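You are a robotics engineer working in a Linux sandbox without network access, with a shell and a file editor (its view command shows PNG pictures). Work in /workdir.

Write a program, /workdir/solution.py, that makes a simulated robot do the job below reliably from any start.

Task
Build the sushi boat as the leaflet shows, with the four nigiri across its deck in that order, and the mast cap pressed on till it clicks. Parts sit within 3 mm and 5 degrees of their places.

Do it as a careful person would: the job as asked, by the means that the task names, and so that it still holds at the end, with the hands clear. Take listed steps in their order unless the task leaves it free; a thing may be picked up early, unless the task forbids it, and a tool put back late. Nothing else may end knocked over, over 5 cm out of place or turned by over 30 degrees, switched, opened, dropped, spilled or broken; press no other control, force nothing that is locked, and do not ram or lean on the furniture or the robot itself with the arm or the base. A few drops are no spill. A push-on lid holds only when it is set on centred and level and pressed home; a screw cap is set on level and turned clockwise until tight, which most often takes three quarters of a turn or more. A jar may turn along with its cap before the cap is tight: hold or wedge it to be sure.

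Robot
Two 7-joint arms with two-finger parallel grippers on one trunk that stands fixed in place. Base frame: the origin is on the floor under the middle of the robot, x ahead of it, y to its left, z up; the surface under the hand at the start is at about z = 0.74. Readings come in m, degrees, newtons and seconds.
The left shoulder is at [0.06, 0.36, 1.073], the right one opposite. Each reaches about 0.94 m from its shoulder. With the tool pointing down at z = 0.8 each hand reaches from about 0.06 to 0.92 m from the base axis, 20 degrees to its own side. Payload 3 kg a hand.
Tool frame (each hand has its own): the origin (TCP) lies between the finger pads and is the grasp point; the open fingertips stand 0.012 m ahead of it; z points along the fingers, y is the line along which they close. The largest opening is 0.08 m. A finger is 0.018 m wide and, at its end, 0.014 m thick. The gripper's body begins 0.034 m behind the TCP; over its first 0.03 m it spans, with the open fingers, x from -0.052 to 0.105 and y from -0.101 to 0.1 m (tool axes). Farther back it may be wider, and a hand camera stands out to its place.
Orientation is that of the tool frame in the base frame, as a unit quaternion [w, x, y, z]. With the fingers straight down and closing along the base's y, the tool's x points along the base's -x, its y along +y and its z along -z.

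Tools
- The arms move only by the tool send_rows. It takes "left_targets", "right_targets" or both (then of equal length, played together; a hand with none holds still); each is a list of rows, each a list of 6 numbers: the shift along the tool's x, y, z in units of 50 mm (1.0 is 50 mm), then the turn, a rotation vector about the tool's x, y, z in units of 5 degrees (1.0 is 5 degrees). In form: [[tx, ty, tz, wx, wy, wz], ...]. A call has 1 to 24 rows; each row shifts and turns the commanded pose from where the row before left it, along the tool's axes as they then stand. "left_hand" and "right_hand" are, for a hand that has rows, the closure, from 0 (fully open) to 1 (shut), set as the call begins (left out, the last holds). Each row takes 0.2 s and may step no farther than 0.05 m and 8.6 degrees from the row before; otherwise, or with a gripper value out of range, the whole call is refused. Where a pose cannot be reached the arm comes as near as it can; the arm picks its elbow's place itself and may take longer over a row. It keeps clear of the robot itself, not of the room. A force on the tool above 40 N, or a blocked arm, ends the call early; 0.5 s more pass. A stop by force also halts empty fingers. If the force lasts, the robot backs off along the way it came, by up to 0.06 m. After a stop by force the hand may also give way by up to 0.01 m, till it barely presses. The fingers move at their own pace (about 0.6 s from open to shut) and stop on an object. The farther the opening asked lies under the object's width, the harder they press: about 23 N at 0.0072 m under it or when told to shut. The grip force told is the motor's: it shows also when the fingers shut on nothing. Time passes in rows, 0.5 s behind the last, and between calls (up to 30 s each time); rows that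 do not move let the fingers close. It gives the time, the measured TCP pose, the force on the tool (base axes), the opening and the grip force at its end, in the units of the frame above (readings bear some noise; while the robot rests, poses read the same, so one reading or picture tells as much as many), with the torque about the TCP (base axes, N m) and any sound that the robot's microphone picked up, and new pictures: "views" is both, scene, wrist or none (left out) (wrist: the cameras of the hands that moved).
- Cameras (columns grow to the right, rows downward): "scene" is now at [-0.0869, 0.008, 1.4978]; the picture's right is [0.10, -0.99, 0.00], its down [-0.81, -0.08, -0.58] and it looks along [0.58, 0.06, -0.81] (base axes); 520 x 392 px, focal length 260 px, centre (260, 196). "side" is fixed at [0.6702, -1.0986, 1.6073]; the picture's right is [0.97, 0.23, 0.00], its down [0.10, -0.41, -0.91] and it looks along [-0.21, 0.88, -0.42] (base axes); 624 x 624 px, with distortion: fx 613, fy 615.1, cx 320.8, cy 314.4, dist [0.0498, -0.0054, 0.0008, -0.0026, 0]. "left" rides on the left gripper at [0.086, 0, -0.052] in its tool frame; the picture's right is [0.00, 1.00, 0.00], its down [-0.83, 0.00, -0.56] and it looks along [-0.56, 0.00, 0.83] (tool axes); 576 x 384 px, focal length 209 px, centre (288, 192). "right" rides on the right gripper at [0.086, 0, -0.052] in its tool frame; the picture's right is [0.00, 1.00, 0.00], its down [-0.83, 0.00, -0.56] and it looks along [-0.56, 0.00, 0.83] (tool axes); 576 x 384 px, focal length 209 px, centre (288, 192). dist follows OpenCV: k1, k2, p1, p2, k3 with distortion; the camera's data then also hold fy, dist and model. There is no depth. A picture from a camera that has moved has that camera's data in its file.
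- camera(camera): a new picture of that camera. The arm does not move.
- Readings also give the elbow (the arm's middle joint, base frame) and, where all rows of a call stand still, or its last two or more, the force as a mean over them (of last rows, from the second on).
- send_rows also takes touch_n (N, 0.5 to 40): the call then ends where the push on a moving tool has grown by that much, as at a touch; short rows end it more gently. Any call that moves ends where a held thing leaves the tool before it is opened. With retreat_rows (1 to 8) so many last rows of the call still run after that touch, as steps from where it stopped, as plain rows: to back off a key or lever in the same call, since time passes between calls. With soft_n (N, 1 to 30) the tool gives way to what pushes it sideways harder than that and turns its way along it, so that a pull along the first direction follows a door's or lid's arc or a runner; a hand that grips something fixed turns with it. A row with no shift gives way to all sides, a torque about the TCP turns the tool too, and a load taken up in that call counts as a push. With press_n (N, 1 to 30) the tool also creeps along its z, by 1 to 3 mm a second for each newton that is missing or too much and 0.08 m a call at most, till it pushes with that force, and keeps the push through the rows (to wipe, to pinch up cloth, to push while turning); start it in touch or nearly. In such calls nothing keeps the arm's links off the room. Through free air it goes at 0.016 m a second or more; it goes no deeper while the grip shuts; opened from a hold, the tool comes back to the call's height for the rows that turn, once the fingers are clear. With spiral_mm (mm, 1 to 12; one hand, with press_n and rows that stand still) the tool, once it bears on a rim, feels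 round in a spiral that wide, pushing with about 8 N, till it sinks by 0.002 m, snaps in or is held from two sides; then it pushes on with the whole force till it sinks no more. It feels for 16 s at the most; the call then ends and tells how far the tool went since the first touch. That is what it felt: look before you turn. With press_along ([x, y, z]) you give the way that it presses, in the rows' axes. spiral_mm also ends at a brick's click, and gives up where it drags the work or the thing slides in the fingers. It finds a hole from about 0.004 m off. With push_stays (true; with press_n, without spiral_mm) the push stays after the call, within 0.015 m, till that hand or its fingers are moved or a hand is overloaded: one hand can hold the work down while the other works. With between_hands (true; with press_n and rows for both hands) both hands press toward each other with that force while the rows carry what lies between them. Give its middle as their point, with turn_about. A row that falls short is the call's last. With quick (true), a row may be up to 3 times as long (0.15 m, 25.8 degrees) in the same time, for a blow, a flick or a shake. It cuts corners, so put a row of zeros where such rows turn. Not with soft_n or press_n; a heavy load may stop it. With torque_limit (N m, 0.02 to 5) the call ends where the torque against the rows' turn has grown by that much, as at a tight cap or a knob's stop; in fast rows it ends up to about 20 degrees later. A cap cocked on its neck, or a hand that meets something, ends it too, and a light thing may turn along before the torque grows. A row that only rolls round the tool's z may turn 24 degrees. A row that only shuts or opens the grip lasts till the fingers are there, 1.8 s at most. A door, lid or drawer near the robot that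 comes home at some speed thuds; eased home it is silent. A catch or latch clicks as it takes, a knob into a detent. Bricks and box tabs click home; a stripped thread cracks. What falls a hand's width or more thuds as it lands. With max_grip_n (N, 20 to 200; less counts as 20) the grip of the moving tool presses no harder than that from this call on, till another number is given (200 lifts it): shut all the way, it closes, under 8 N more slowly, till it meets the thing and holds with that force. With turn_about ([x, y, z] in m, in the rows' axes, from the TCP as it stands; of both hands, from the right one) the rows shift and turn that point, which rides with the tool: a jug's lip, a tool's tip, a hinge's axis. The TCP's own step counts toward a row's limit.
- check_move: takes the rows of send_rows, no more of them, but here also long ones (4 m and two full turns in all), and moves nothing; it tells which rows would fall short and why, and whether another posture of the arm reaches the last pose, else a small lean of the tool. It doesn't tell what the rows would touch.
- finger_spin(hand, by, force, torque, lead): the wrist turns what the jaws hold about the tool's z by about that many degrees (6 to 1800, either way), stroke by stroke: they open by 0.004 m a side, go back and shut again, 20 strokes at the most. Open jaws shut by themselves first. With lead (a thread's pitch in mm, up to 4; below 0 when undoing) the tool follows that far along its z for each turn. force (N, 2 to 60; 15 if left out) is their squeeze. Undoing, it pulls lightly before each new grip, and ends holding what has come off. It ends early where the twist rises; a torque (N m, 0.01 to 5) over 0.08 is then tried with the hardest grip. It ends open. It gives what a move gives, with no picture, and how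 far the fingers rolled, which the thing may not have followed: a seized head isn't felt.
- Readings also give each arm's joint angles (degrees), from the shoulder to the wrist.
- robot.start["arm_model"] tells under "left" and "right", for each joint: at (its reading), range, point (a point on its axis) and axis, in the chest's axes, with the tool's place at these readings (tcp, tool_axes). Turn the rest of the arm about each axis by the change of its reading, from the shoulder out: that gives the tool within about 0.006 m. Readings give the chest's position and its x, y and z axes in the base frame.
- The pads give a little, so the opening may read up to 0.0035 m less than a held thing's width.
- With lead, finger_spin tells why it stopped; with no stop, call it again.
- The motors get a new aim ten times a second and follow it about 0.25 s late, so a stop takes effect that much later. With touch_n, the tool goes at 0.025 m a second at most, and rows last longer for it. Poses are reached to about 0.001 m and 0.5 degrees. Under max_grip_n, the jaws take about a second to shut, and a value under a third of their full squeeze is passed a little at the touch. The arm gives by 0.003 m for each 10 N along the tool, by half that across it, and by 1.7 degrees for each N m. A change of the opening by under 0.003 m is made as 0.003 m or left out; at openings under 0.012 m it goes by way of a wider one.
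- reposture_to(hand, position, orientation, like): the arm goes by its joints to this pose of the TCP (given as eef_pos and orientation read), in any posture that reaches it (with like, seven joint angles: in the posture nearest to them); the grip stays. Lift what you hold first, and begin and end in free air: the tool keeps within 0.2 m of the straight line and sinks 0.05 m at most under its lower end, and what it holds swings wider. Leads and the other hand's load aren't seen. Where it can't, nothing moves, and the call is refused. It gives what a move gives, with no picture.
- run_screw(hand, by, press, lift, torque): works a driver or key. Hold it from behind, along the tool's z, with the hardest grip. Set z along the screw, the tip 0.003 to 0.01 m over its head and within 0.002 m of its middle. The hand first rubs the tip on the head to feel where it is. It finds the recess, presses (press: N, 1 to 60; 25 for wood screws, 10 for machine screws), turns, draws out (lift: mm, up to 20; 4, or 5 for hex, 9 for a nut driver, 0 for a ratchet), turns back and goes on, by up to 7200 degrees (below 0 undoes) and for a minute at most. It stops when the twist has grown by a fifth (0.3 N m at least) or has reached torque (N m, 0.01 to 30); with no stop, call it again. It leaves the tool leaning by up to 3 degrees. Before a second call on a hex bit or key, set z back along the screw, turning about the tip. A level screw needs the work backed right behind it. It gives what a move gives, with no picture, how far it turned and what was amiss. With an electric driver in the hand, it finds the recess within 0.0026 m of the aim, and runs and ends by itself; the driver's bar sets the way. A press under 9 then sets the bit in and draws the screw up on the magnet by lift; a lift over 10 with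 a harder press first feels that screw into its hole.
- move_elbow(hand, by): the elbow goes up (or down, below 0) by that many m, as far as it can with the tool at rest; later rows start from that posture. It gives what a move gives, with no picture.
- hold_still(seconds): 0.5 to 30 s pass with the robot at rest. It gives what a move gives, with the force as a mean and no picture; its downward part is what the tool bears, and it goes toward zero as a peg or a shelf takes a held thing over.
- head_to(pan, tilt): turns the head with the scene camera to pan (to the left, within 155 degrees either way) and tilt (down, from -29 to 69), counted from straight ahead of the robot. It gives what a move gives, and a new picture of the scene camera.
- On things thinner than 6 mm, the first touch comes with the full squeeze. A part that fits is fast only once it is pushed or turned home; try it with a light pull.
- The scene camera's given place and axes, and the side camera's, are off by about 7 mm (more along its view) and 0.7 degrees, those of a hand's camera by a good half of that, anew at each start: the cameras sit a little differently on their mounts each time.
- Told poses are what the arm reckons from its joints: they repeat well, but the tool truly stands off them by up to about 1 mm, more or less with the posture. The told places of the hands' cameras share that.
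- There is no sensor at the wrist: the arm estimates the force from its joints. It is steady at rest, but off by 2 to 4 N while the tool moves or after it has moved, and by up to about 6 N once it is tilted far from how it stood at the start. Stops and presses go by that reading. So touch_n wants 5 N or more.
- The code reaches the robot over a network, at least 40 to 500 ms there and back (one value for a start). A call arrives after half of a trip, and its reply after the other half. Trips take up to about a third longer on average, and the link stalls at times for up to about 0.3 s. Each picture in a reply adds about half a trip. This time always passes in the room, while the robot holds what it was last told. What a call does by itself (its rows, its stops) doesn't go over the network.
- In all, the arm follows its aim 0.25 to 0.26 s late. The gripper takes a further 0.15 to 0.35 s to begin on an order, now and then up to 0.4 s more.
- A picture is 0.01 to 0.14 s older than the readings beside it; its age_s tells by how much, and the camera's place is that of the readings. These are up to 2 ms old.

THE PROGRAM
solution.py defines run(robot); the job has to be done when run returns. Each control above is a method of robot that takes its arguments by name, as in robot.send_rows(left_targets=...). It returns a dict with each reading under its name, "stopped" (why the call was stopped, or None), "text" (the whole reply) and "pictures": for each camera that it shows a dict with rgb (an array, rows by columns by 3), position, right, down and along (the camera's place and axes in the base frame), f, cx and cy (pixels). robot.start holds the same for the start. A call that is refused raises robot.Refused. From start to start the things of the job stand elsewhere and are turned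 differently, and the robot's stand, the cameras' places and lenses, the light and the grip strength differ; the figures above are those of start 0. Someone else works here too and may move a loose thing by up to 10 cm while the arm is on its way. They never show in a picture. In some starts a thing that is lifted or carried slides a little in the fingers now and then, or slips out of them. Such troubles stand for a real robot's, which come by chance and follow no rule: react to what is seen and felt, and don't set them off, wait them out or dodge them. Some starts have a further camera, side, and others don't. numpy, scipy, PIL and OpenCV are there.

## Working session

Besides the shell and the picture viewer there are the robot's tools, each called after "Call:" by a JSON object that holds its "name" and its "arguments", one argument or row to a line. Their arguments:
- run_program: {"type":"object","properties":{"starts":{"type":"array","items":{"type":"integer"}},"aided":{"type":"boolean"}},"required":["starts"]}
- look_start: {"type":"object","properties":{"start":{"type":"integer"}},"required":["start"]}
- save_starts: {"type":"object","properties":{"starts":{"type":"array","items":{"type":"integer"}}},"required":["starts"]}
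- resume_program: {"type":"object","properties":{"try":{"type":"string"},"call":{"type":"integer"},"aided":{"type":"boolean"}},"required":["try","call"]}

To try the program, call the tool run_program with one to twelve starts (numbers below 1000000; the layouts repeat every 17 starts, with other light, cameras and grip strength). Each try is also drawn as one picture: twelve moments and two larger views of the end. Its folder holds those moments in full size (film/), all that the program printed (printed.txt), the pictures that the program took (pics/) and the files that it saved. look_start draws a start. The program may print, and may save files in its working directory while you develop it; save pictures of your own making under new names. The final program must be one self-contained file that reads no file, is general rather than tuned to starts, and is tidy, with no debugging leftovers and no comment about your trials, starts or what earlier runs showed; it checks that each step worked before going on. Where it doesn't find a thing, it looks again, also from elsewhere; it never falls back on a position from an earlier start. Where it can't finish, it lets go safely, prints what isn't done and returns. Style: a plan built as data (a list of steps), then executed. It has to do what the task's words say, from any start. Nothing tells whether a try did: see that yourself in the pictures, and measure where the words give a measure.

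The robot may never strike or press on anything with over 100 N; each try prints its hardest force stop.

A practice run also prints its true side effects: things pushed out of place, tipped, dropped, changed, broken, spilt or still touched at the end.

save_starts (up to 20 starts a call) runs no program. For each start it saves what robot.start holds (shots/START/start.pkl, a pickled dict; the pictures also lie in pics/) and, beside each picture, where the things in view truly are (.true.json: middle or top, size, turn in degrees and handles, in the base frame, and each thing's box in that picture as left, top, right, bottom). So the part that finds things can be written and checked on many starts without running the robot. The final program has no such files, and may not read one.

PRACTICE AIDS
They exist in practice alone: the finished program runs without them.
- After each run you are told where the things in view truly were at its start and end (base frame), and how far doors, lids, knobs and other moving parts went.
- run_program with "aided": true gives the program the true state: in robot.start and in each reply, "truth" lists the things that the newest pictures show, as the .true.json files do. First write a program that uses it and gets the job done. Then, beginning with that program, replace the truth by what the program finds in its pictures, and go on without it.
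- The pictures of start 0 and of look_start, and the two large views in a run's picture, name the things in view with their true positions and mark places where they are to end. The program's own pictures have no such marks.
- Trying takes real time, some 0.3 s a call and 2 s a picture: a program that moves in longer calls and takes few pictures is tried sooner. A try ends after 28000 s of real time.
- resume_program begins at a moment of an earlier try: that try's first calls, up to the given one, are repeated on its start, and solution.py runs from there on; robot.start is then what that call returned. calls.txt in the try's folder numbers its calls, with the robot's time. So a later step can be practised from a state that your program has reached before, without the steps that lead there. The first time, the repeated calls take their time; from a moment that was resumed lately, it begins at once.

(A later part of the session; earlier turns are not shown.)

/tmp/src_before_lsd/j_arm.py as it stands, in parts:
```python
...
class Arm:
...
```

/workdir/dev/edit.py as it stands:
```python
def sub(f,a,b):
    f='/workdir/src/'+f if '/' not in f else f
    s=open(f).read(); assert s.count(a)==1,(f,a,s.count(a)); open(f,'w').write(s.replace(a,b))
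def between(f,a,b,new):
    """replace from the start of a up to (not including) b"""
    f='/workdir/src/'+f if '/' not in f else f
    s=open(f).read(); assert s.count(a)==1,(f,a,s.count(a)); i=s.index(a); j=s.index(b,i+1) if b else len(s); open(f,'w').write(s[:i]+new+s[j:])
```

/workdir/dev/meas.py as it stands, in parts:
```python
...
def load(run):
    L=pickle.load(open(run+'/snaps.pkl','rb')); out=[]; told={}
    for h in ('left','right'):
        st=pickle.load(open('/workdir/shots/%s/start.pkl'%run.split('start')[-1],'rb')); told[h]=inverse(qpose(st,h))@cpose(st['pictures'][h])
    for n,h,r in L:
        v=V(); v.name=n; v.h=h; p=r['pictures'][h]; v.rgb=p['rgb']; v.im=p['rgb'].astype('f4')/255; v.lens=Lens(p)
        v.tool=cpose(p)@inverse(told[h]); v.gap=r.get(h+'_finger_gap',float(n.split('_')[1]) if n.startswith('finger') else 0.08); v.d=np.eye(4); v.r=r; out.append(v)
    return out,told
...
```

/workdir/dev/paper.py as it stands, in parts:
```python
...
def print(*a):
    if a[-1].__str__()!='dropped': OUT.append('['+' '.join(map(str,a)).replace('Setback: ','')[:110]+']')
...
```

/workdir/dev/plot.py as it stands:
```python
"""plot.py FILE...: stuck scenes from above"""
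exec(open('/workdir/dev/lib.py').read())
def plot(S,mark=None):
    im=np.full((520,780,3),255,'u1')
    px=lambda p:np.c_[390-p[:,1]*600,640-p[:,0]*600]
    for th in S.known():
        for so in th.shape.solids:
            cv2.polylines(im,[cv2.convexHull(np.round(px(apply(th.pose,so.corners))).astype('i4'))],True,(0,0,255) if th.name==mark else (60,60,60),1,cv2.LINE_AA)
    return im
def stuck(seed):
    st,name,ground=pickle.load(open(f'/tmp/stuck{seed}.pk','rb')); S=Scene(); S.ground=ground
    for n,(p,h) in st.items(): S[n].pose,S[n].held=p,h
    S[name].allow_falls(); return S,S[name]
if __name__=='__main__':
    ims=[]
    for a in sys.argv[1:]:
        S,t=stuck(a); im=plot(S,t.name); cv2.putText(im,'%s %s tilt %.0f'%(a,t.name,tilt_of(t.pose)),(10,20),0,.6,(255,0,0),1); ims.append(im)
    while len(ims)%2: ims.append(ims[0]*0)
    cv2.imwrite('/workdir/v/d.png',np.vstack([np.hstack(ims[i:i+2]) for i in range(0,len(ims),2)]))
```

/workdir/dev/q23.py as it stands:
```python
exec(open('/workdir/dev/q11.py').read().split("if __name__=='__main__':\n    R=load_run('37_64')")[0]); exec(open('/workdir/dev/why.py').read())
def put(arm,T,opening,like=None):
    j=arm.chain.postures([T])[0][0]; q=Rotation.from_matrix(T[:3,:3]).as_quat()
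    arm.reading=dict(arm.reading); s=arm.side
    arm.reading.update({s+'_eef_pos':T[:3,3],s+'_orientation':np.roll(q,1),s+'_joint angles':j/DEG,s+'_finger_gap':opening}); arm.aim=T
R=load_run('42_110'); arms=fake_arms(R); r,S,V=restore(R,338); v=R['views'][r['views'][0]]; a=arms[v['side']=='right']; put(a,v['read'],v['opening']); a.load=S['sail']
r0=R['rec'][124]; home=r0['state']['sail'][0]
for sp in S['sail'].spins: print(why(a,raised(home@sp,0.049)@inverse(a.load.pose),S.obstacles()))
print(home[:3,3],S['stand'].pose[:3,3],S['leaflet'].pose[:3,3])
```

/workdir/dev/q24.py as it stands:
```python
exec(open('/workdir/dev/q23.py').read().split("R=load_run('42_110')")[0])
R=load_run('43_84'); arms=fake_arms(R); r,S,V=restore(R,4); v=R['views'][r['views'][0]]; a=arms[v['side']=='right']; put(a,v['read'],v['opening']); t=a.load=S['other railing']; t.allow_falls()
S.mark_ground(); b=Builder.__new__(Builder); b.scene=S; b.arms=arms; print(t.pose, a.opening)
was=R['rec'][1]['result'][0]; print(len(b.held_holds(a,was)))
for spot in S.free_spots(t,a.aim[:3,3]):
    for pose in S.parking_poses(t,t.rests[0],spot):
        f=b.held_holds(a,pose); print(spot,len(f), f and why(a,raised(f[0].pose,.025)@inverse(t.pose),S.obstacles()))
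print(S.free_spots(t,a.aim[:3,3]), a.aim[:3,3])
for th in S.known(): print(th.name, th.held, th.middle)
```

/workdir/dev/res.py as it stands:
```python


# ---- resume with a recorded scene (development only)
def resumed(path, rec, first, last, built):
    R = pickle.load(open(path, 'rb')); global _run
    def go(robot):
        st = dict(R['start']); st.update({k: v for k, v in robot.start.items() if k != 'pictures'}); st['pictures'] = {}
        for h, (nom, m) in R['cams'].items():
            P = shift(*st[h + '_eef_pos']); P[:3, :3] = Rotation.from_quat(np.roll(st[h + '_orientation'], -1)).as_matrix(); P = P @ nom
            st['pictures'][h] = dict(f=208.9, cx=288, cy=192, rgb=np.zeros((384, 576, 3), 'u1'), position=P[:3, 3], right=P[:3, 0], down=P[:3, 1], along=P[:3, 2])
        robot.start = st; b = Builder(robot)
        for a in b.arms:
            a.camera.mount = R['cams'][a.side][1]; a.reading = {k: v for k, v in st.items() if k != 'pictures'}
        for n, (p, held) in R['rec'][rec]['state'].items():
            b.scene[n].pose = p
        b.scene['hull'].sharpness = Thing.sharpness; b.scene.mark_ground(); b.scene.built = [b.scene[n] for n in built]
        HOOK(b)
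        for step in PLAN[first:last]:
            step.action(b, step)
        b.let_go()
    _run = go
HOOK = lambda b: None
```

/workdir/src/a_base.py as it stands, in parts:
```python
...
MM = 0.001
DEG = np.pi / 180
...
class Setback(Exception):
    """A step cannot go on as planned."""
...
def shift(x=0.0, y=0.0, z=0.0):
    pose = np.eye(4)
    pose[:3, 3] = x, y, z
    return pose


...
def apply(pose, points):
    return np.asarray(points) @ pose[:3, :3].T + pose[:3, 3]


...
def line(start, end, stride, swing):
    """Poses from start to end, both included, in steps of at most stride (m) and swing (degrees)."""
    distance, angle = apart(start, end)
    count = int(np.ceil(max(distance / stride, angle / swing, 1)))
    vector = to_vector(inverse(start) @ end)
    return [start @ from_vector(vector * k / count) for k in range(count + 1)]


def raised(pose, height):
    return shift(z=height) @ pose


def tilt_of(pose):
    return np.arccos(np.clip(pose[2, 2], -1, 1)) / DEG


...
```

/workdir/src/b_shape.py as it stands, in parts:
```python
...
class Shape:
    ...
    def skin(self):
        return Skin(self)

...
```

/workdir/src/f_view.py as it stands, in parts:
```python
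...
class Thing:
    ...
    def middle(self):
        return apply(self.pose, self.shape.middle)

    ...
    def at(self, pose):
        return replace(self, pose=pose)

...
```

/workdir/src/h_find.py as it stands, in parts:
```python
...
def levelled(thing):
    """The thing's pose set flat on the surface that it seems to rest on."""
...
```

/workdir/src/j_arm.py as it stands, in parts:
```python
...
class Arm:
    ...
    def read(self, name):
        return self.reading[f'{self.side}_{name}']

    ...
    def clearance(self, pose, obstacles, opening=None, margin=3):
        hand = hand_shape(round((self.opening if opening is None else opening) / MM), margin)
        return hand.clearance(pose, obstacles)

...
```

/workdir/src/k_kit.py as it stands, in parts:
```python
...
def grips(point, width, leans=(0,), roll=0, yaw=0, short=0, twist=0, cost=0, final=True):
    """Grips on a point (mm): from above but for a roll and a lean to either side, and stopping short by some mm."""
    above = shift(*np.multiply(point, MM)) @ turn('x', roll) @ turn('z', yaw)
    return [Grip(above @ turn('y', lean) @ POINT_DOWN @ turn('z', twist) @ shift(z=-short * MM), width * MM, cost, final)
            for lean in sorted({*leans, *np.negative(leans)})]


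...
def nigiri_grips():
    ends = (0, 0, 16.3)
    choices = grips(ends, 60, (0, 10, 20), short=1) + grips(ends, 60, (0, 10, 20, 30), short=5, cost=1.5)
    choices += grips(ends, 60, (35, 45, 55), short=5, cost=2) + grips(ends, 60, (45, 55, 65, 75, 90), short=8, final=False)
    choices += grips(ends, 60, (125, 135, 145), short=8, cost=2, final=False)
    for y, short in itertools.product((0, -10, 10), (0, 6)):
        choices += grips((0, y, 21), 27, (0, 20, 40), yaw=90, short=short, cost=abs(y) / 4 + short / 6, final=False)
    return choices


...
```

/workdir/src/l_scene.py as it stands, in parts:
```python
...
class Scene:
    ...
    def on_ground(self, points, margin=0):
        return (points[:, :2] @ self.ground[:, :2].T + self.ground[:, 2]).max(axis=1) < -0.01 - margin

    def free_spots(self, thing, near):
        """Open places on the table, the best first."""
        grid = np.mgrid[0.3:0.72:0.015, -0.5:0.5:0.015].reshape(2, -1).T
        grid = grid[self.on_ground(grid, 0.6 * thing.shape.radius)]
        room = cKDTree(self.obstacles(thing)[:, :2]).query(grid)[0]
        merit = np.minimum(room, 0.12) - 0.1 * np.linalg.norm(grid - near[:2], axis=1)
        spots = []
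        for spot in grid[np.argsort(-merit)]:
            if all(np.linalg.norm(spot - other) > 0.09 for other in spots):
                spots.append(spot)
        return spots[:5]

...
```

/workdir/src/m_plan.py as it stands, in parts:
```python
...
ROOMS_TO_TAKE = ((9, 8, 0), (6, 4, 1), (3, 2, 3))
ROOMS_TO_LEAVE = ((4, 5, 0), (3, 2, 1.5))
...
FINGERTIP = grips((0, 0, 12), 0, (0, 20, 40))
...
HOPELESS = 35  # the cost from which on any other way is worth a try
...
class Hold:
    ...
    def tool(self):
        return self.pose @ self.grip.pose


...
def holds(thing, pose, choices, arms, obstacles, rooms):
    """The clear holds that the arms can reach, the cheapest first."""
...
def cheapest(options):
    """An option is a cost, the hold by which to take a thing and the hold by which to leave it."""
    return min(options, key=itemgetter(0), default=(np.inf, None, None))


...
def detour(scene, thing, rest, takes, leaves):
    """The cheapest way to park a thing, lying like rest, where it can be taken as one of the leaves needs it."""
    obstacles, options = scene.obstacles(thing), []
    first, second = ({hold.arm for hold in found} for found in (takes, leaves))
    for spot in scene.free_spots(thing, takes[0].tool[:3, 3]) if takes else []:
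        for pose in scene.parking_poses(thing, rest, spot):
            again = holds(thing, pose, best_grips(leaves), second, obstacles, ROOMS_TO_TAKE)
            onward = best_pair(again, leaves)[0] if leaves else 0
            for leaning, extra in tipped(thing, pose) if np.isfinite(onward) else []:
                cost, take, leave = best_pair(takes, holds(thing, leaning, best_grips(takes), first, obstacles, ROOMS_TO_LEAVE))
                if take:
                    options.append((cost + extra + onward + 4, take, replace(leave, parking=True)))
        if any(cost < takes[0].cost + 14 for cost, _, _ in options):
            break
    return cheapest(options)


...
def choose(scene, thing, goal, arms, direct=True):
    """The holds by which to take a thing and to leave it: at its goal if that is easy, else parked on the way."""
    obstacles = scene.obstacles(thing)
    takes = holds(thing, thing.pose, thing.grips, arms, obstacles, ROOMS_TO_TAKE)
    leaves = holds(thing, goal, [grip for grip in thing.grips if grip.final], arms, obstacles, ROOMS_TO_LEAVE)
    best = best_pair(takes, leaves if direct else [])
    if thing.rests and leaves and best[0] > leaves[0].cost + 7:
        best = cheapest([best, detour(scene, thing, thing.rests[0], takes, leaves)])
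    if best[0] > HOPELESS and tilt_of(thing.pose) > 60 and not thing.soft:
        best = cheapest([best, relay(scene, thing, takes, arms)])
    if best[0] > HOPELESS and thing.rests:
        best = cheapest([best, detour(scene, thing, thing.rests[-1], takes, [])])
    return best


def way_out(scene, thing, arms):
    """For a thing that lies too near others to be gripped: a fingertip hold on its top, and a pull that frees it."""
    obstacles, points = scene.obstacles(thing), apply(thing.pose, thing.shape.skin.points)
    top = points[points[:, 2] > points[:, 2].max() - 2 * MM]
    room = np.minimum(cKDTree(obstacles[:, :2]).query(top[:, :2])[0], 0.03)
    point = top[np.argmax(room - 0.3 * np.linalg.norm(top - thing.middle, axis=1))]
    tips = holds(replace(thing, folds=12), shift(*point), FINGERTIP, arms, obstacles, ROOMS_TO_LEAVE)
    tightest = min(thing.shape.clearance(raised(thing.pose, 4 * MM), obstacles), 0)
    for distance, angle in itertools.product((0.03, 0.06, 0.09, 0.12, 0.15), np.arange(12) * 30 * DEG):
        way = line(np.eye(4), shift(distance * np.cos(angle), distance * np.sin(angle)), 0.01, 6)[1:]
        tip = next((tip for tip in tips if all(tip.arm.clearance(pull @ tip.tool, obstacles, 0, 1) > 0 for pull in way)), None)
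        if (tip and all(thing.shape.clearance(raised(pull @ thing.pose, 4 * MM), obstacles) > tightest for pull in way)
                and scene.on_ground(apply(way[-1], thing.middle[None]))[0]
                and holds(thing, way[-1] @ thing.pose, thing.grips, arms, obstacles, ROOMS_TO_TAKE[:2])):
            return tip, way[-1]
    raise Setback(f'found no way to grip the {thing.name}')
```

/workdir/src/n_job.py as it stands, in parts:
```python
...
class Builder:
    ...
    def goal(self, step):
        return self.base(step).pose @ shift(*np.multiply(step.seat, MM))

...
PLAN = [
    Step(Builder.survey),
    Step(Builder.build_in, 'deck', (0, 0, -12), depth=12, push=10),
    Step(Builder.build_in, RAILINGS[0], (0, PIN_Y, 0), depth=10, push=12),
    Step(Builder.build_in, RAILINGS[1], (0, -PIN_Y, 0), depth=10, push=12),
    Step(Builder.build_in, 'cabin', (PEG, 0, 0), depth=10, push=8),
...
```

View /workdir/v/d.png

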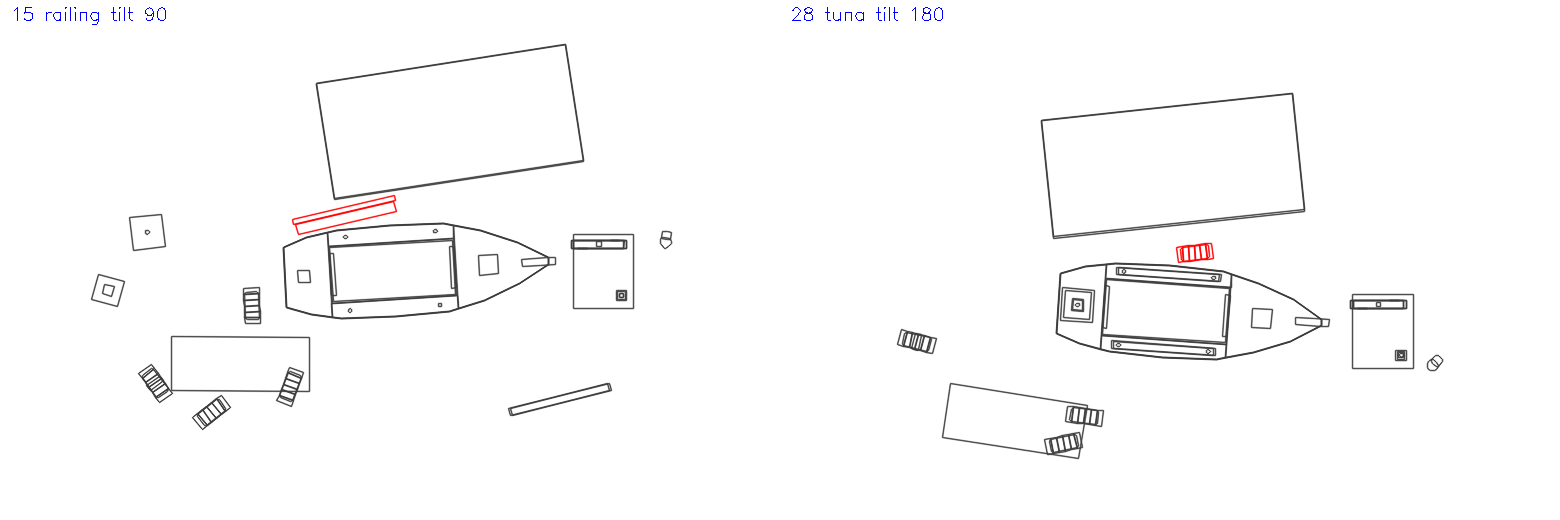

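```bash
cd /workdir; export OMP_NUM_THREADS=1 OPENBLAS_NUM_THREADS=1; cat > dev/q25.py <<'EOF'
exec(open('/workdir/dev/plot.py').read().split("if __name__")[0])
import types
for seed in sys.argv[1:]:
    S,thing=stuck(seed); D=pickle.load(open('/workdir/data/s%d.pkl'%(int(seed)%17),'rb')); rb=types.SimpleNamespace(start=D['start']); arms=[Arm(rb,h) for h in ('left','right')]
    obstacles, points = S.obstacles(thing), apply(thing.pose, thing.shape.skin.points)
    top = points[points[:, 2] > points[:, 2].max() - 2 * MM]
    room = np.minimum(cKDTree(obstacles[:, :2]).query(top[:, :2])[0], 0.03)
    point = top[np.argmax(room - 0.3 * np.linalg.norm(top - thing.middle, axis=1))]
    tips = holds(replace(thing, folds=12), shift(*point), FINGERTIP, arms, obstacles, ROOMS_TO_LEAVE)
    tightest = min(thing.shape.clearance(raised(thing.pose, 4 * MM), obstacles), 0)
    print(seed,point,thing.middle,len(tips),tightest, len(holds(thing, thing.pose, thing.grips, arms, obstacles, ROOMS_TO_TAKE)))
    for angle in np.arange(0,360,10):
        s=''
        for distance in (0.03,0.06,0.09,0.12,0.15,0.2,0.25):
            way = line(np.eye(4), shift(distance * np.cos(angle*DEG), distance * np.sin(angle*DEG)), 0.01, 6)[1:]
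            if not all(thing.shape.clearance(raised(pull @ thing.pose, 4 * MM), obstacles) > tightest for pull in way): break
            tip = next((tip for tip in tips if all(tip.arm.clearance(pull @ tip.tool, obstacles, 0, 1) > 0 for pull in way)), None)
            s+=' %.2f:'%distance+'T'*bool(tip)+'G'*bool(S.on_ground(apply(way[-1], thing.middle[None]))[0])+'H'*bool(holds(thing, way[-1] @ thing.pose, thing.grips, arms, obstacles, ROOMS_TO_TAKE[:2]))
        if s: print(angle,s)
EOF
python dev/q25.py 15 28
```

```text
15 [0.71 0.07 0.75] [0.71 0.08 0.75] 8 0 0
90  0.03:TG
100  0.03:TG 0.06:TG 0.09:TGH 0.12:TGH 0.15:TGH 0.20:TGH
110  0.03:TG 0.06:G
120  0.03:G
270  0.03:TG
280  0.03:TG 0.06:TG 0.09:TG 0.12:TG 0.15:TG 0.20:TG 0.25:TG
290  0.03:TG
28 [ 0.65 -0.04  0.77] [ 0.65 -0.04  0.75] 8 0 0
0  0.03:TG
10  0.03:TG
20  0.03:TG
30  0.03:TG
40  0.03:TG
50  0.03:TG
60  0.03:TG 0.06:TG
70  0.03:TG 0.06:TG
80  0.03:TG 0.06:TG 0.09:TG 0.12:TG
90  0.03:TG 0.06:TG 0.09:TG 0.12:TG 0.15:TG 0.20:TG 0.25:G
250  0.03:TG
260  0.03:TG 0.06:TG 0.09:TG 0.12:TG 0.15:TG 0.20:TG 0.25:TG
270  0.03:TG 0.06:TG 0.09:TG 0.12:TG 0.15:TG 0.20:TG 0.25:TG
280  0.03:TG 0.06:TG 0.09:TG 0.12:TG 0.15:TG 0.20:TG 0.25:TG
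290  0.03:TG 0.06:TG 0.09:TG 0.12:TG 0.15:TG
300  0.03:TG 0.06:TG 0.09:TG
310  0.03:TG 0.06:TG
320  0.03:TG
330  0.03:TG
340  0.03:TG
350  0.03:TG
```

```bash
cd /workdir; export OMP_NUM_THREADS=1 OPENBLAS_NUM_THREADS=1; cat > /tmp/e.py <<'EOF'
exec(open('dev/edit.py').read())
between('m_plan.py', "    if best[0] > HOPELESS and thing.rests:\n", "    return best\n", '''    if best[0] > HOPELESS and thing.rests:
        best = cheapest([best, detour(scene, thing, thing.rests[-1], takes, [])])
    if not best[1] and thing.rests:
        as_it_lies = levelled(thing)
        best = detour(scene, thing, shift(*-as_it_lies[:3, 3]) @ as_it_lies, takes, [])
''')
between('m_plan.py', "def way_out(", None, '''def way_out(scene, thing, arms):
    """For a thing that lies too near others to be gripped: a fingertip hold on its top, and a pull toward the open."""
    obstacles, points = scene.obstacles(thing), apply(thing.pose, thing.shape.skin.points)
    top, tree, options = points[points[:, 2] > points[:, 2].max() - 2 * MM], cKDTree(obstacles[:, :2]), []
    point = top[np.argmax(np.minimum(tree.query(top[:, :2])[0], 0.03) - 0.3 * np.linalg.norm(top - thing.middle, axis=1))]
    tips = holds(replace(thing, folds=12), shift(*point), FINGERTIP, arms, obstacles, ROOMS_TO_LEAVE)
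    tightest = min(thing.shape.clearance(raised(thing.pose, 4 * MM), obstacles), 0)
    for distance, angle in itertools.product((0.03, 0.06, 0.09, 0.12, 0.16, 0.2), np.arange(0, 360, 10) * DEG):
        way = line(np.eye(4), shift(distance * np.cos(angle), distance * np.sin(angle)), 0.01, 6)[1:]
        end = thing.at(way[-1] @ thing.pose)
        free = all(thing.shape.clearance(raised(pull @ thing.pose, 4 * MM), obstacles) > tightest for pull in way)
        for tip in tips if free and scene.on_ground(end.middle[None])[0] else []:
            if all(tip.arm.clearance(pull @ tip.tool, obstacles, 0, 1) > 0 for pull in way):
                if holds(thing, end.pose, thing.grips, arms, obstacles, ROOMS_TO_TAKE[:2]):
                    return tip, way[-1]
                options.append((tree.query(end.middle[:2])[0], tip, way[-1]))
                break
    if not options:
        raise Setback(f'found no way to grip the {thing.name}')
    return max(options, key=itemgetter(0))[1:]
''')
sub('k_kit.py', '''    choices += grips(ends, 60, (125, 135, 145), short=8, cost=2, final=False)
''', '''    choices += grips(ends, 60, (125, 135, 145, 165, 180), short=8, cost=2, final=False)
''')
EOF
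python /tmp/e.py; cat > dev/q26.py <<'EOF'
exec(open('/workdir/dev/plot.py').read().split("if __name__")[0])
import types
for seed in sys.argv[1:]:
    S,t=stuck(seed); D=pickle.load(open('/workdir/data/s%d.pkl'%(int(seed)%17),'rb')); rb=types.SimpleNamespace(start=D['start']); arms=[Arm(rb,h) for h in ('left','right')]
    step=next(s for s in PLAN if s.part==t.name); b=Builder.__new__(Builder); b.scene=S; goal=b.goal(step)
    for k in range(5):
        t0=time.time(); c,a,l=choose(S,t,goal,arms)
        if not a:
            try: tip,pull=way_out(S,t,arms)
            except Setback as e: print(seed,e); break
            t.pose=pull@t.pose; print(seed,'pull',pull[:3,3],'%.0fs'%(time.time()-t0)); continue
        print(seed,'%.1f'%c,a.arm.side,'park' if l.parking else 'relay' if l.onward else 'goal','tilt%.0f'%tilt_of(l.pose),'%.0fs'%(time.time()-t0))
        if not l.parking: break
        t.pose=levelled(t.at(l.pose))
EOF
python dev/q26.py 15 28; (cat dev/log.py dev/res.py; echo "resumed('/workdir/runs/042_start84/rec.pkl', 39, 3, 4, ['deck', 'railing'])
HOOK = lambda b: b.search(b.scene['other railing'], b.arms[1], np.array([0.8, -0.38, 0.75]))") > /tmp/ld.py; bash dev/build.sh /tmp/ld.py
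```

```text
15 pull [-0.02  0.09  0.  ] 4s
15 5.6 left relay tilt45 10s
28 14.3 right park tilt180 20s
28 16.3 right park tilt102 16s
28 10.8 right park tilt90 11s
28 4.0 right park tilt90 12s
28 9.5 right park tilt12 3s
2406 solution.py
```

Call:
{"name": "resume_program", "arguments": {
  "try": "042_start84",
  "call": 165,
  "aided": true
}}

```text
start 84: the program ran to its end; ended at 704 s after 185 calls; force stops 0; side effects: none; picture: runs/044_start84/film.png
truly, at the start (base frame, m): boat hull middle [0.66, 0.058, 0.782], turned -91.0 degrees; bamboo deck middle [0.507, 0.054, 0.754], turned -93.0 degrees; boat cabin middle [0.645, 0.353, 0.763], turned -103.0 degrees; cabin roof middle [0.656, 0.501, 0.756], turned 88.0 degrees; boat railing middle [0.78, -0.374, 0.752], turned -145.0 degrees; boat railing middle [0.455, -0.21, 0.752], turned 108.0 degrees; boat mast middle [0.625, -0.285, 0.834], turned -90.0 degrees; boat sail middle [0.71, -0.247, 0.809], turned -90.0 degrees; tuna nigiri middle [0.523, 0.423, 0.765], turned 35.0 degrees; omelette nigiri middle [0.781, 0.236, 0.753], turned 4.0 degrees; prawn nigiri middle [0.433, 0.315, 0.753], turned -14.0 degrees; mackerel nigiri middle [0.732, 0.394, 0.753], turned 81.0 degrees; mast cap middle [0.55, -0.321, 0.749], turned -48.0 degrees; sushi slate middle [0.516, 0.405, 0.746], turned -91.0 degrees
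truly, at the end (base frame, m): boat hull middle [0.66, 0.058, 0.782], turned -91.0 degrees; bamboo deck middle [0.661, 0.104, 0.794], turned -91.0 degrees; boat cabin middle [0.645, 0.353, 0.763], turned -103.0 degrees; cabin roof middle [0.656, 0.501, 0.756], turned 88.0 degrees; boat railing middle [0.599, 0.105, 0.804], turned 89.0 degrees; boat railing middle [0.721, 0.103, 0.804], turned 89.0 degrees; boat mast middle [0.625, -0.285, 0.834], turned -90.0 degrees; boat sail middle [0.71, -0.247, 0.809], turned -90.0 degrees; tuna nigiri middle [0.523, 0.423, 0.765], turned 35.0 degrees; omelette nigiri middle [0.781, 0.236, 0.753], turned 4.0 degrees; prawn nigiri middle [0.433, 0.315, 0.753], turned -14.0 degrees; mackerel nigiri middle [0.732, 0.394, 0.753], turned 81.0 degrees; mast cap middle [0.55, -0.321, 0.749], turned -48.0 degrees; sushi slate middle [0.516, 0.405, 0.746], turned -91.0 degrees
344 moved: other railing 44 at 344.2
423 Setback: found no free way
426 Setback: found no free way
429 Setback: found no free way
430 Setback: found no free way
430 Setback: found no free way
430 Setback: found no free way
430 Setback: found no free way
430 Setback: found no free way
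485 moved: other railing 435 at 484.7
cpu 39 s, 54 pictures
```

```bash
cd /workdir; export OMP_NUM_THREADS=1 OPENBLAS_NUM_THREADS=1; sed -i "s/43_84/44_84/" dev/q24.py; sed -i '$d' dev/q24.py; python dev/q24.py | head -20 | cut -c1-250; grep -v -E "#|RECOVER|no free|PARK" runs/044_start84/log.txt | sed -n '8,40p' | cut -c1-160
```

```text
[[-1.    0.   -0.01 -0.  ]
 [ 0.    1.    0.   -0.  ]
 [ 0.01  0.   -1.    0.02]
 [ 0.    0.    0.    1.  ]] 0.012
0
[0.52 0.07] 0 []
[ 0.57 -0.14] 0 []
[ 0.55 -0.05] 0 []
[array([0.49, 0.2 ]), array([0.52, 0.07]), array([ 0.57, -0.14]), array([ 0.55, -0.05]), array([ 0.7 , -0.16])] [0.51 0.01 0.94]
 386.1 HAND OVER other railing right call 30
 407.8   offered err[-2.0 -2.8 -1.0] yaw4.9 tilt84/81
 422.9   handed ('other railing', '[-1.7 -0.3 -2.9 0.1 0.7 -0.3]', 'err[-0.4 -0.7 1.0] yaw3.4 tilt84/82')
 430.5 SHED other railing gap12.0
 451.5   touch [3.5 -0.6 98.0] F [-2.4 0.9 0.2] [-3.3 0.4 1.3]
 455.7 SEARCH other railing
 484.7 PRINT moved: other railing 435 at 484.7
 494.9 INSPECT call 77
 521.9   shows True v27 0.89 col0.134
 521.9 IN PLACE railing
 521.9   shows True v27 0.74 col0.375
 521.9 IN PLACE deck
 521.9 UNDONE []
 521.9 APPROACH other railing left cost3.0 w25 open37 lean0 [70.0 -7.5 12.5] call 89
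 542.2   shows True v30 0.82 col0.184
 542.2 GRASP other railing
 554.8   shows True v31 0.82 col0.109
 563.4   gap24.4 force42.5 in hand [0.5 -0.6 0.0 0.0 0.0 0.1]
 563.4 HAND OVER other railing left call 107
 582.8   offered err[0.5 0.7 -3.1] yaw-1.3 tilt67/69
 597.3   handed ('other railing', '[0.3 0.8 2.0 0.2 -1.7 0.1]', 'err[-1.2 1.6 -3.1] yaw0.4 tilt69/69')
 614.4   touch [0.0 0.6 5.3] F [0.5 -0.1 2.2] [0.4 -0.6 2.9]
 614.4   lowered True pecks 1 at [-0.6 -0.0 -2.3 -0.0 -0.1 0.1]
 614.4 RELEASE other railing F [0.4 -0.6 2.9]
 618.4 APPROACH other railing right cost1.0 w12 open24 lean0 [0.0 0.0 22.0] call 135
 635.9   shows True v41 1.00 col0.123
 635.9 GRASP other railing
 646.7   shows True v42 1.00 col0.082
 655.0   gap11.0 force43.2 in hand [-0.0 0.5 0.1 0.0 -0.0 -0.1]
 655.0 INSERT other railing call 155
 683.4   touch [0.2 0.1 12.9] F [-0.3 -0.1 0.6] [0.0 -0.3 1.1]
 684.4   lowered True pecks 1 at [0.2 -0.2 1.7 -0.0 -0.0 0.1]
 684.4 RELEASE other railing F [-0.1 -0.2 1.2]
```

```bash
cd /workdir; export OMP_NUM_THREADS=1 OPENBLAS_NUM_THREADS=1; cat > /tmp/e.py <<'EOF'
exec(open('dev/edit.py').read())
sub('l_scene.py', "np.linalg.norm(spot - other) > 0.09 for other in spots", "np.linalg.norm(spot - other) > (0.09 if len(spots) < 5 else 0.04) for other in spots")
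sub('l_scene.py', "return spots[:5]", "return spots[:20]")
sub('m_plan.py', "    for spot in scene.free_spots(thing, takes[0].tool[:3, 3]) if takes else []:\n", "    for number, spot in enumerate(scene.free_spots(thing, takes[0].tool[:3, 3])[:10] if takes else []):\n")
sub('m_plan.py', "        if any(cost < takes[0].cost + 14 for cost, _, _ in options):", "        if any(cost < takes[0].cost + 14 or number > 3 for cost, _, _ in options):")
EOF
python /tmp/e.py; python dev/q24.py | sed -n 5,40p | cut -c1-150; cat /tmp/pa.txt /tmp/pb.txt | cut -c1-300
```

```text
0
[0.52 0.07] 0 []
[ 0.57 -0.14] 0 []
[ 0.55 -0.05] 0 []
[array([0.49, 0.2 ]), array([0.52, 0.07]), array([ 0.57, -0.14]), array([ 0.55, -0.05]), array([ 0.7 , -0.16]), array([0.57, 0.01]), array([ 0.6 , -0.
34 L0 ok picks 15 cpu81 move deck; 
   WHY look_near left from [0.5  0.21 0.9 ] [23, 3, -5, 145, 0, 32, -161] to [0.27 0.4  0.81] [0, 0, 0, 0, 0, 0, 0] inf  ; [found no free way]; move omelette; move prawn
36 L2 ok picks 13 cpu57 move cap
38 L4 ok picks 19 cpu107 drop other railing t180; pull other railing; relay; 
   WHY hand_over right from [ 0.38 -0.5   1.08] [-24, -36, 0, 152, 0, 65, -24] to [ 0.52 -0.1   0.94] [5, 18, 3, 135, 93, 79, -145] 0.3 links  up 1.08-1.16 up 0.98-1.15 ok ok ok; [found no free way]; relay; 
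   WHY hand_over right from [ 0.38 -0.5   1.08] [-24, -36, 0, 152, 0, 65, -24] to [ 0.52 -0.1   0.94] [5, 18, 3, 135, 93, 79, -145] 0.3 links  up 1.08-1.16 up 0.98-1.15 ok ok ok; [found no free way]; relay; 
   WHY hand_over right from [ 0.38 -0.5   1.08] [-24, -36, 0, 152, 0, 65, -24] to [ 0.52 -0.1   0.94] [5, 18, 3, 135, 93, 79, -145] 0.3 links  up 1.08-1.16 up 0.98-1.15 ok ok ok; [found no free way]; move other railing; relay; move roof; move prawn*2; move mackerel
40 L6 ok picks 15 cpu124 drop railing t0; move cabin; move omelette; move cap
35 L1 ok picks 14 cpu60 move other railing; move tuna; drop cap t85
37 L3 ok picks 20 cpu85 move railing; drop railing t180; relay; move other railing; drop cabin t0; move roof; move tuna; drop tuna t90; move tuna; drop mast t88; drop cap t0
39 L5 ok picks 13 cpu49 move railing
41 L7 ok picks 16 cpu100 move railing; drop omelette t90; pull omelette; move omelette; move cap
```

```bash
cd /workdir; ps aux | grep -E "paper|python" | head; wc -l src/*.py; cat /tmp/pa.txt /tmp/pb.txt 2>/dev/null | tail -40; cat dev/build.sh
```

```text
agent    15473  0.0  0.0   4320  2644 ?        S    22:35   0:00 grep -E paper|python
   101 src/a_base.py
   173 src/b_shape.py
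    71 src/c_edges.py
    49 src/c_hues.py
    85 src/d_chain.py
   112 src/e_parts.py
   116 src/f_view.py
   149 src/g_fit.py
   235 src/h_find.py
   244 src/j_arm.py
    98 src/k_kit.py
    62 src/l_scene.py
   180 src/m_plan.py
   567 src/n_job.py
  2242 total
34 L0 ok picks 15 cpu81 move deck; 
   WHY look_near left from [0.5  0.21 0.9 ] [23, 3, -5, 145, 0, 32, -161] to [0.27 0.4  0.81] [0, 0, 0, 0, 0, 0, 0] inf  ; [found no free way]; move omelette; move prawn
36 L2 ok picks 13 cpu57 move cap
38 L4 ok picks 19 cpu107 drop other railing t180; pull other railing; relay; 
   WHY hand_over right from [ 0.38 -0.5   1.08] [-24, -36, 0, 152, 0, 65, -24] to [ 0.52 -0.1   0.94] [5, 18, 3, 135, 93, 79, -145] 0.3 links  up 1.08-1.16 up 0.98-1.15 ok ok ok; [found no free way]; relay; 
   WHY hand_over right from [ 0.38 -0.5   1.08] [-24, -36, 0, 152, 0, 65, -24] to [ 0.52 -0.1   0.94] [5, 18, 3, 135, 93, 79, -145] 0.3 links  up 1.08-1.16 up 0.98-1.15 ok ok ok; [found no free way]; relay; 
   WHY hand_over right from [ 0.38 -0.5   1.08] [-24, -36, 0, 152, 0, 65, -24] to [ 0.52 -0.1   0.94] [5, 18, 3, 135, 93, 79, -145] 0.3 links  up 1.08-1.16 up 0.98-1.15 ok ok ok; [found no free way]; move other railing; relay; move roof; move prawn*2; move mackerel
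40 L6 ok picks 15 cpu124 drop railing t0; move cabin; move omelette; move cap
35 L1 ok picks 14 cpu60 move other railing; move tuna; drop cap t85
37 L3 ok picks 20 cpu85 move railing; drop railing t180; relay; move other railing; drop cabin t0; move roof; move tuna; drop tuna t90; move tuna; drop mast t88; drop cap t0
39 L5 ok picks 13 cpu49 move railing
41 L7 ok picks 16 cpu100 move railing; drop omelette t90; pull omelette; move omelette; move cap
cd /workdir; cat src/*.py $1 > solution.py; python -c "import ast;ast.parse(open('solution.py').read())"; wc -l solution.py
```

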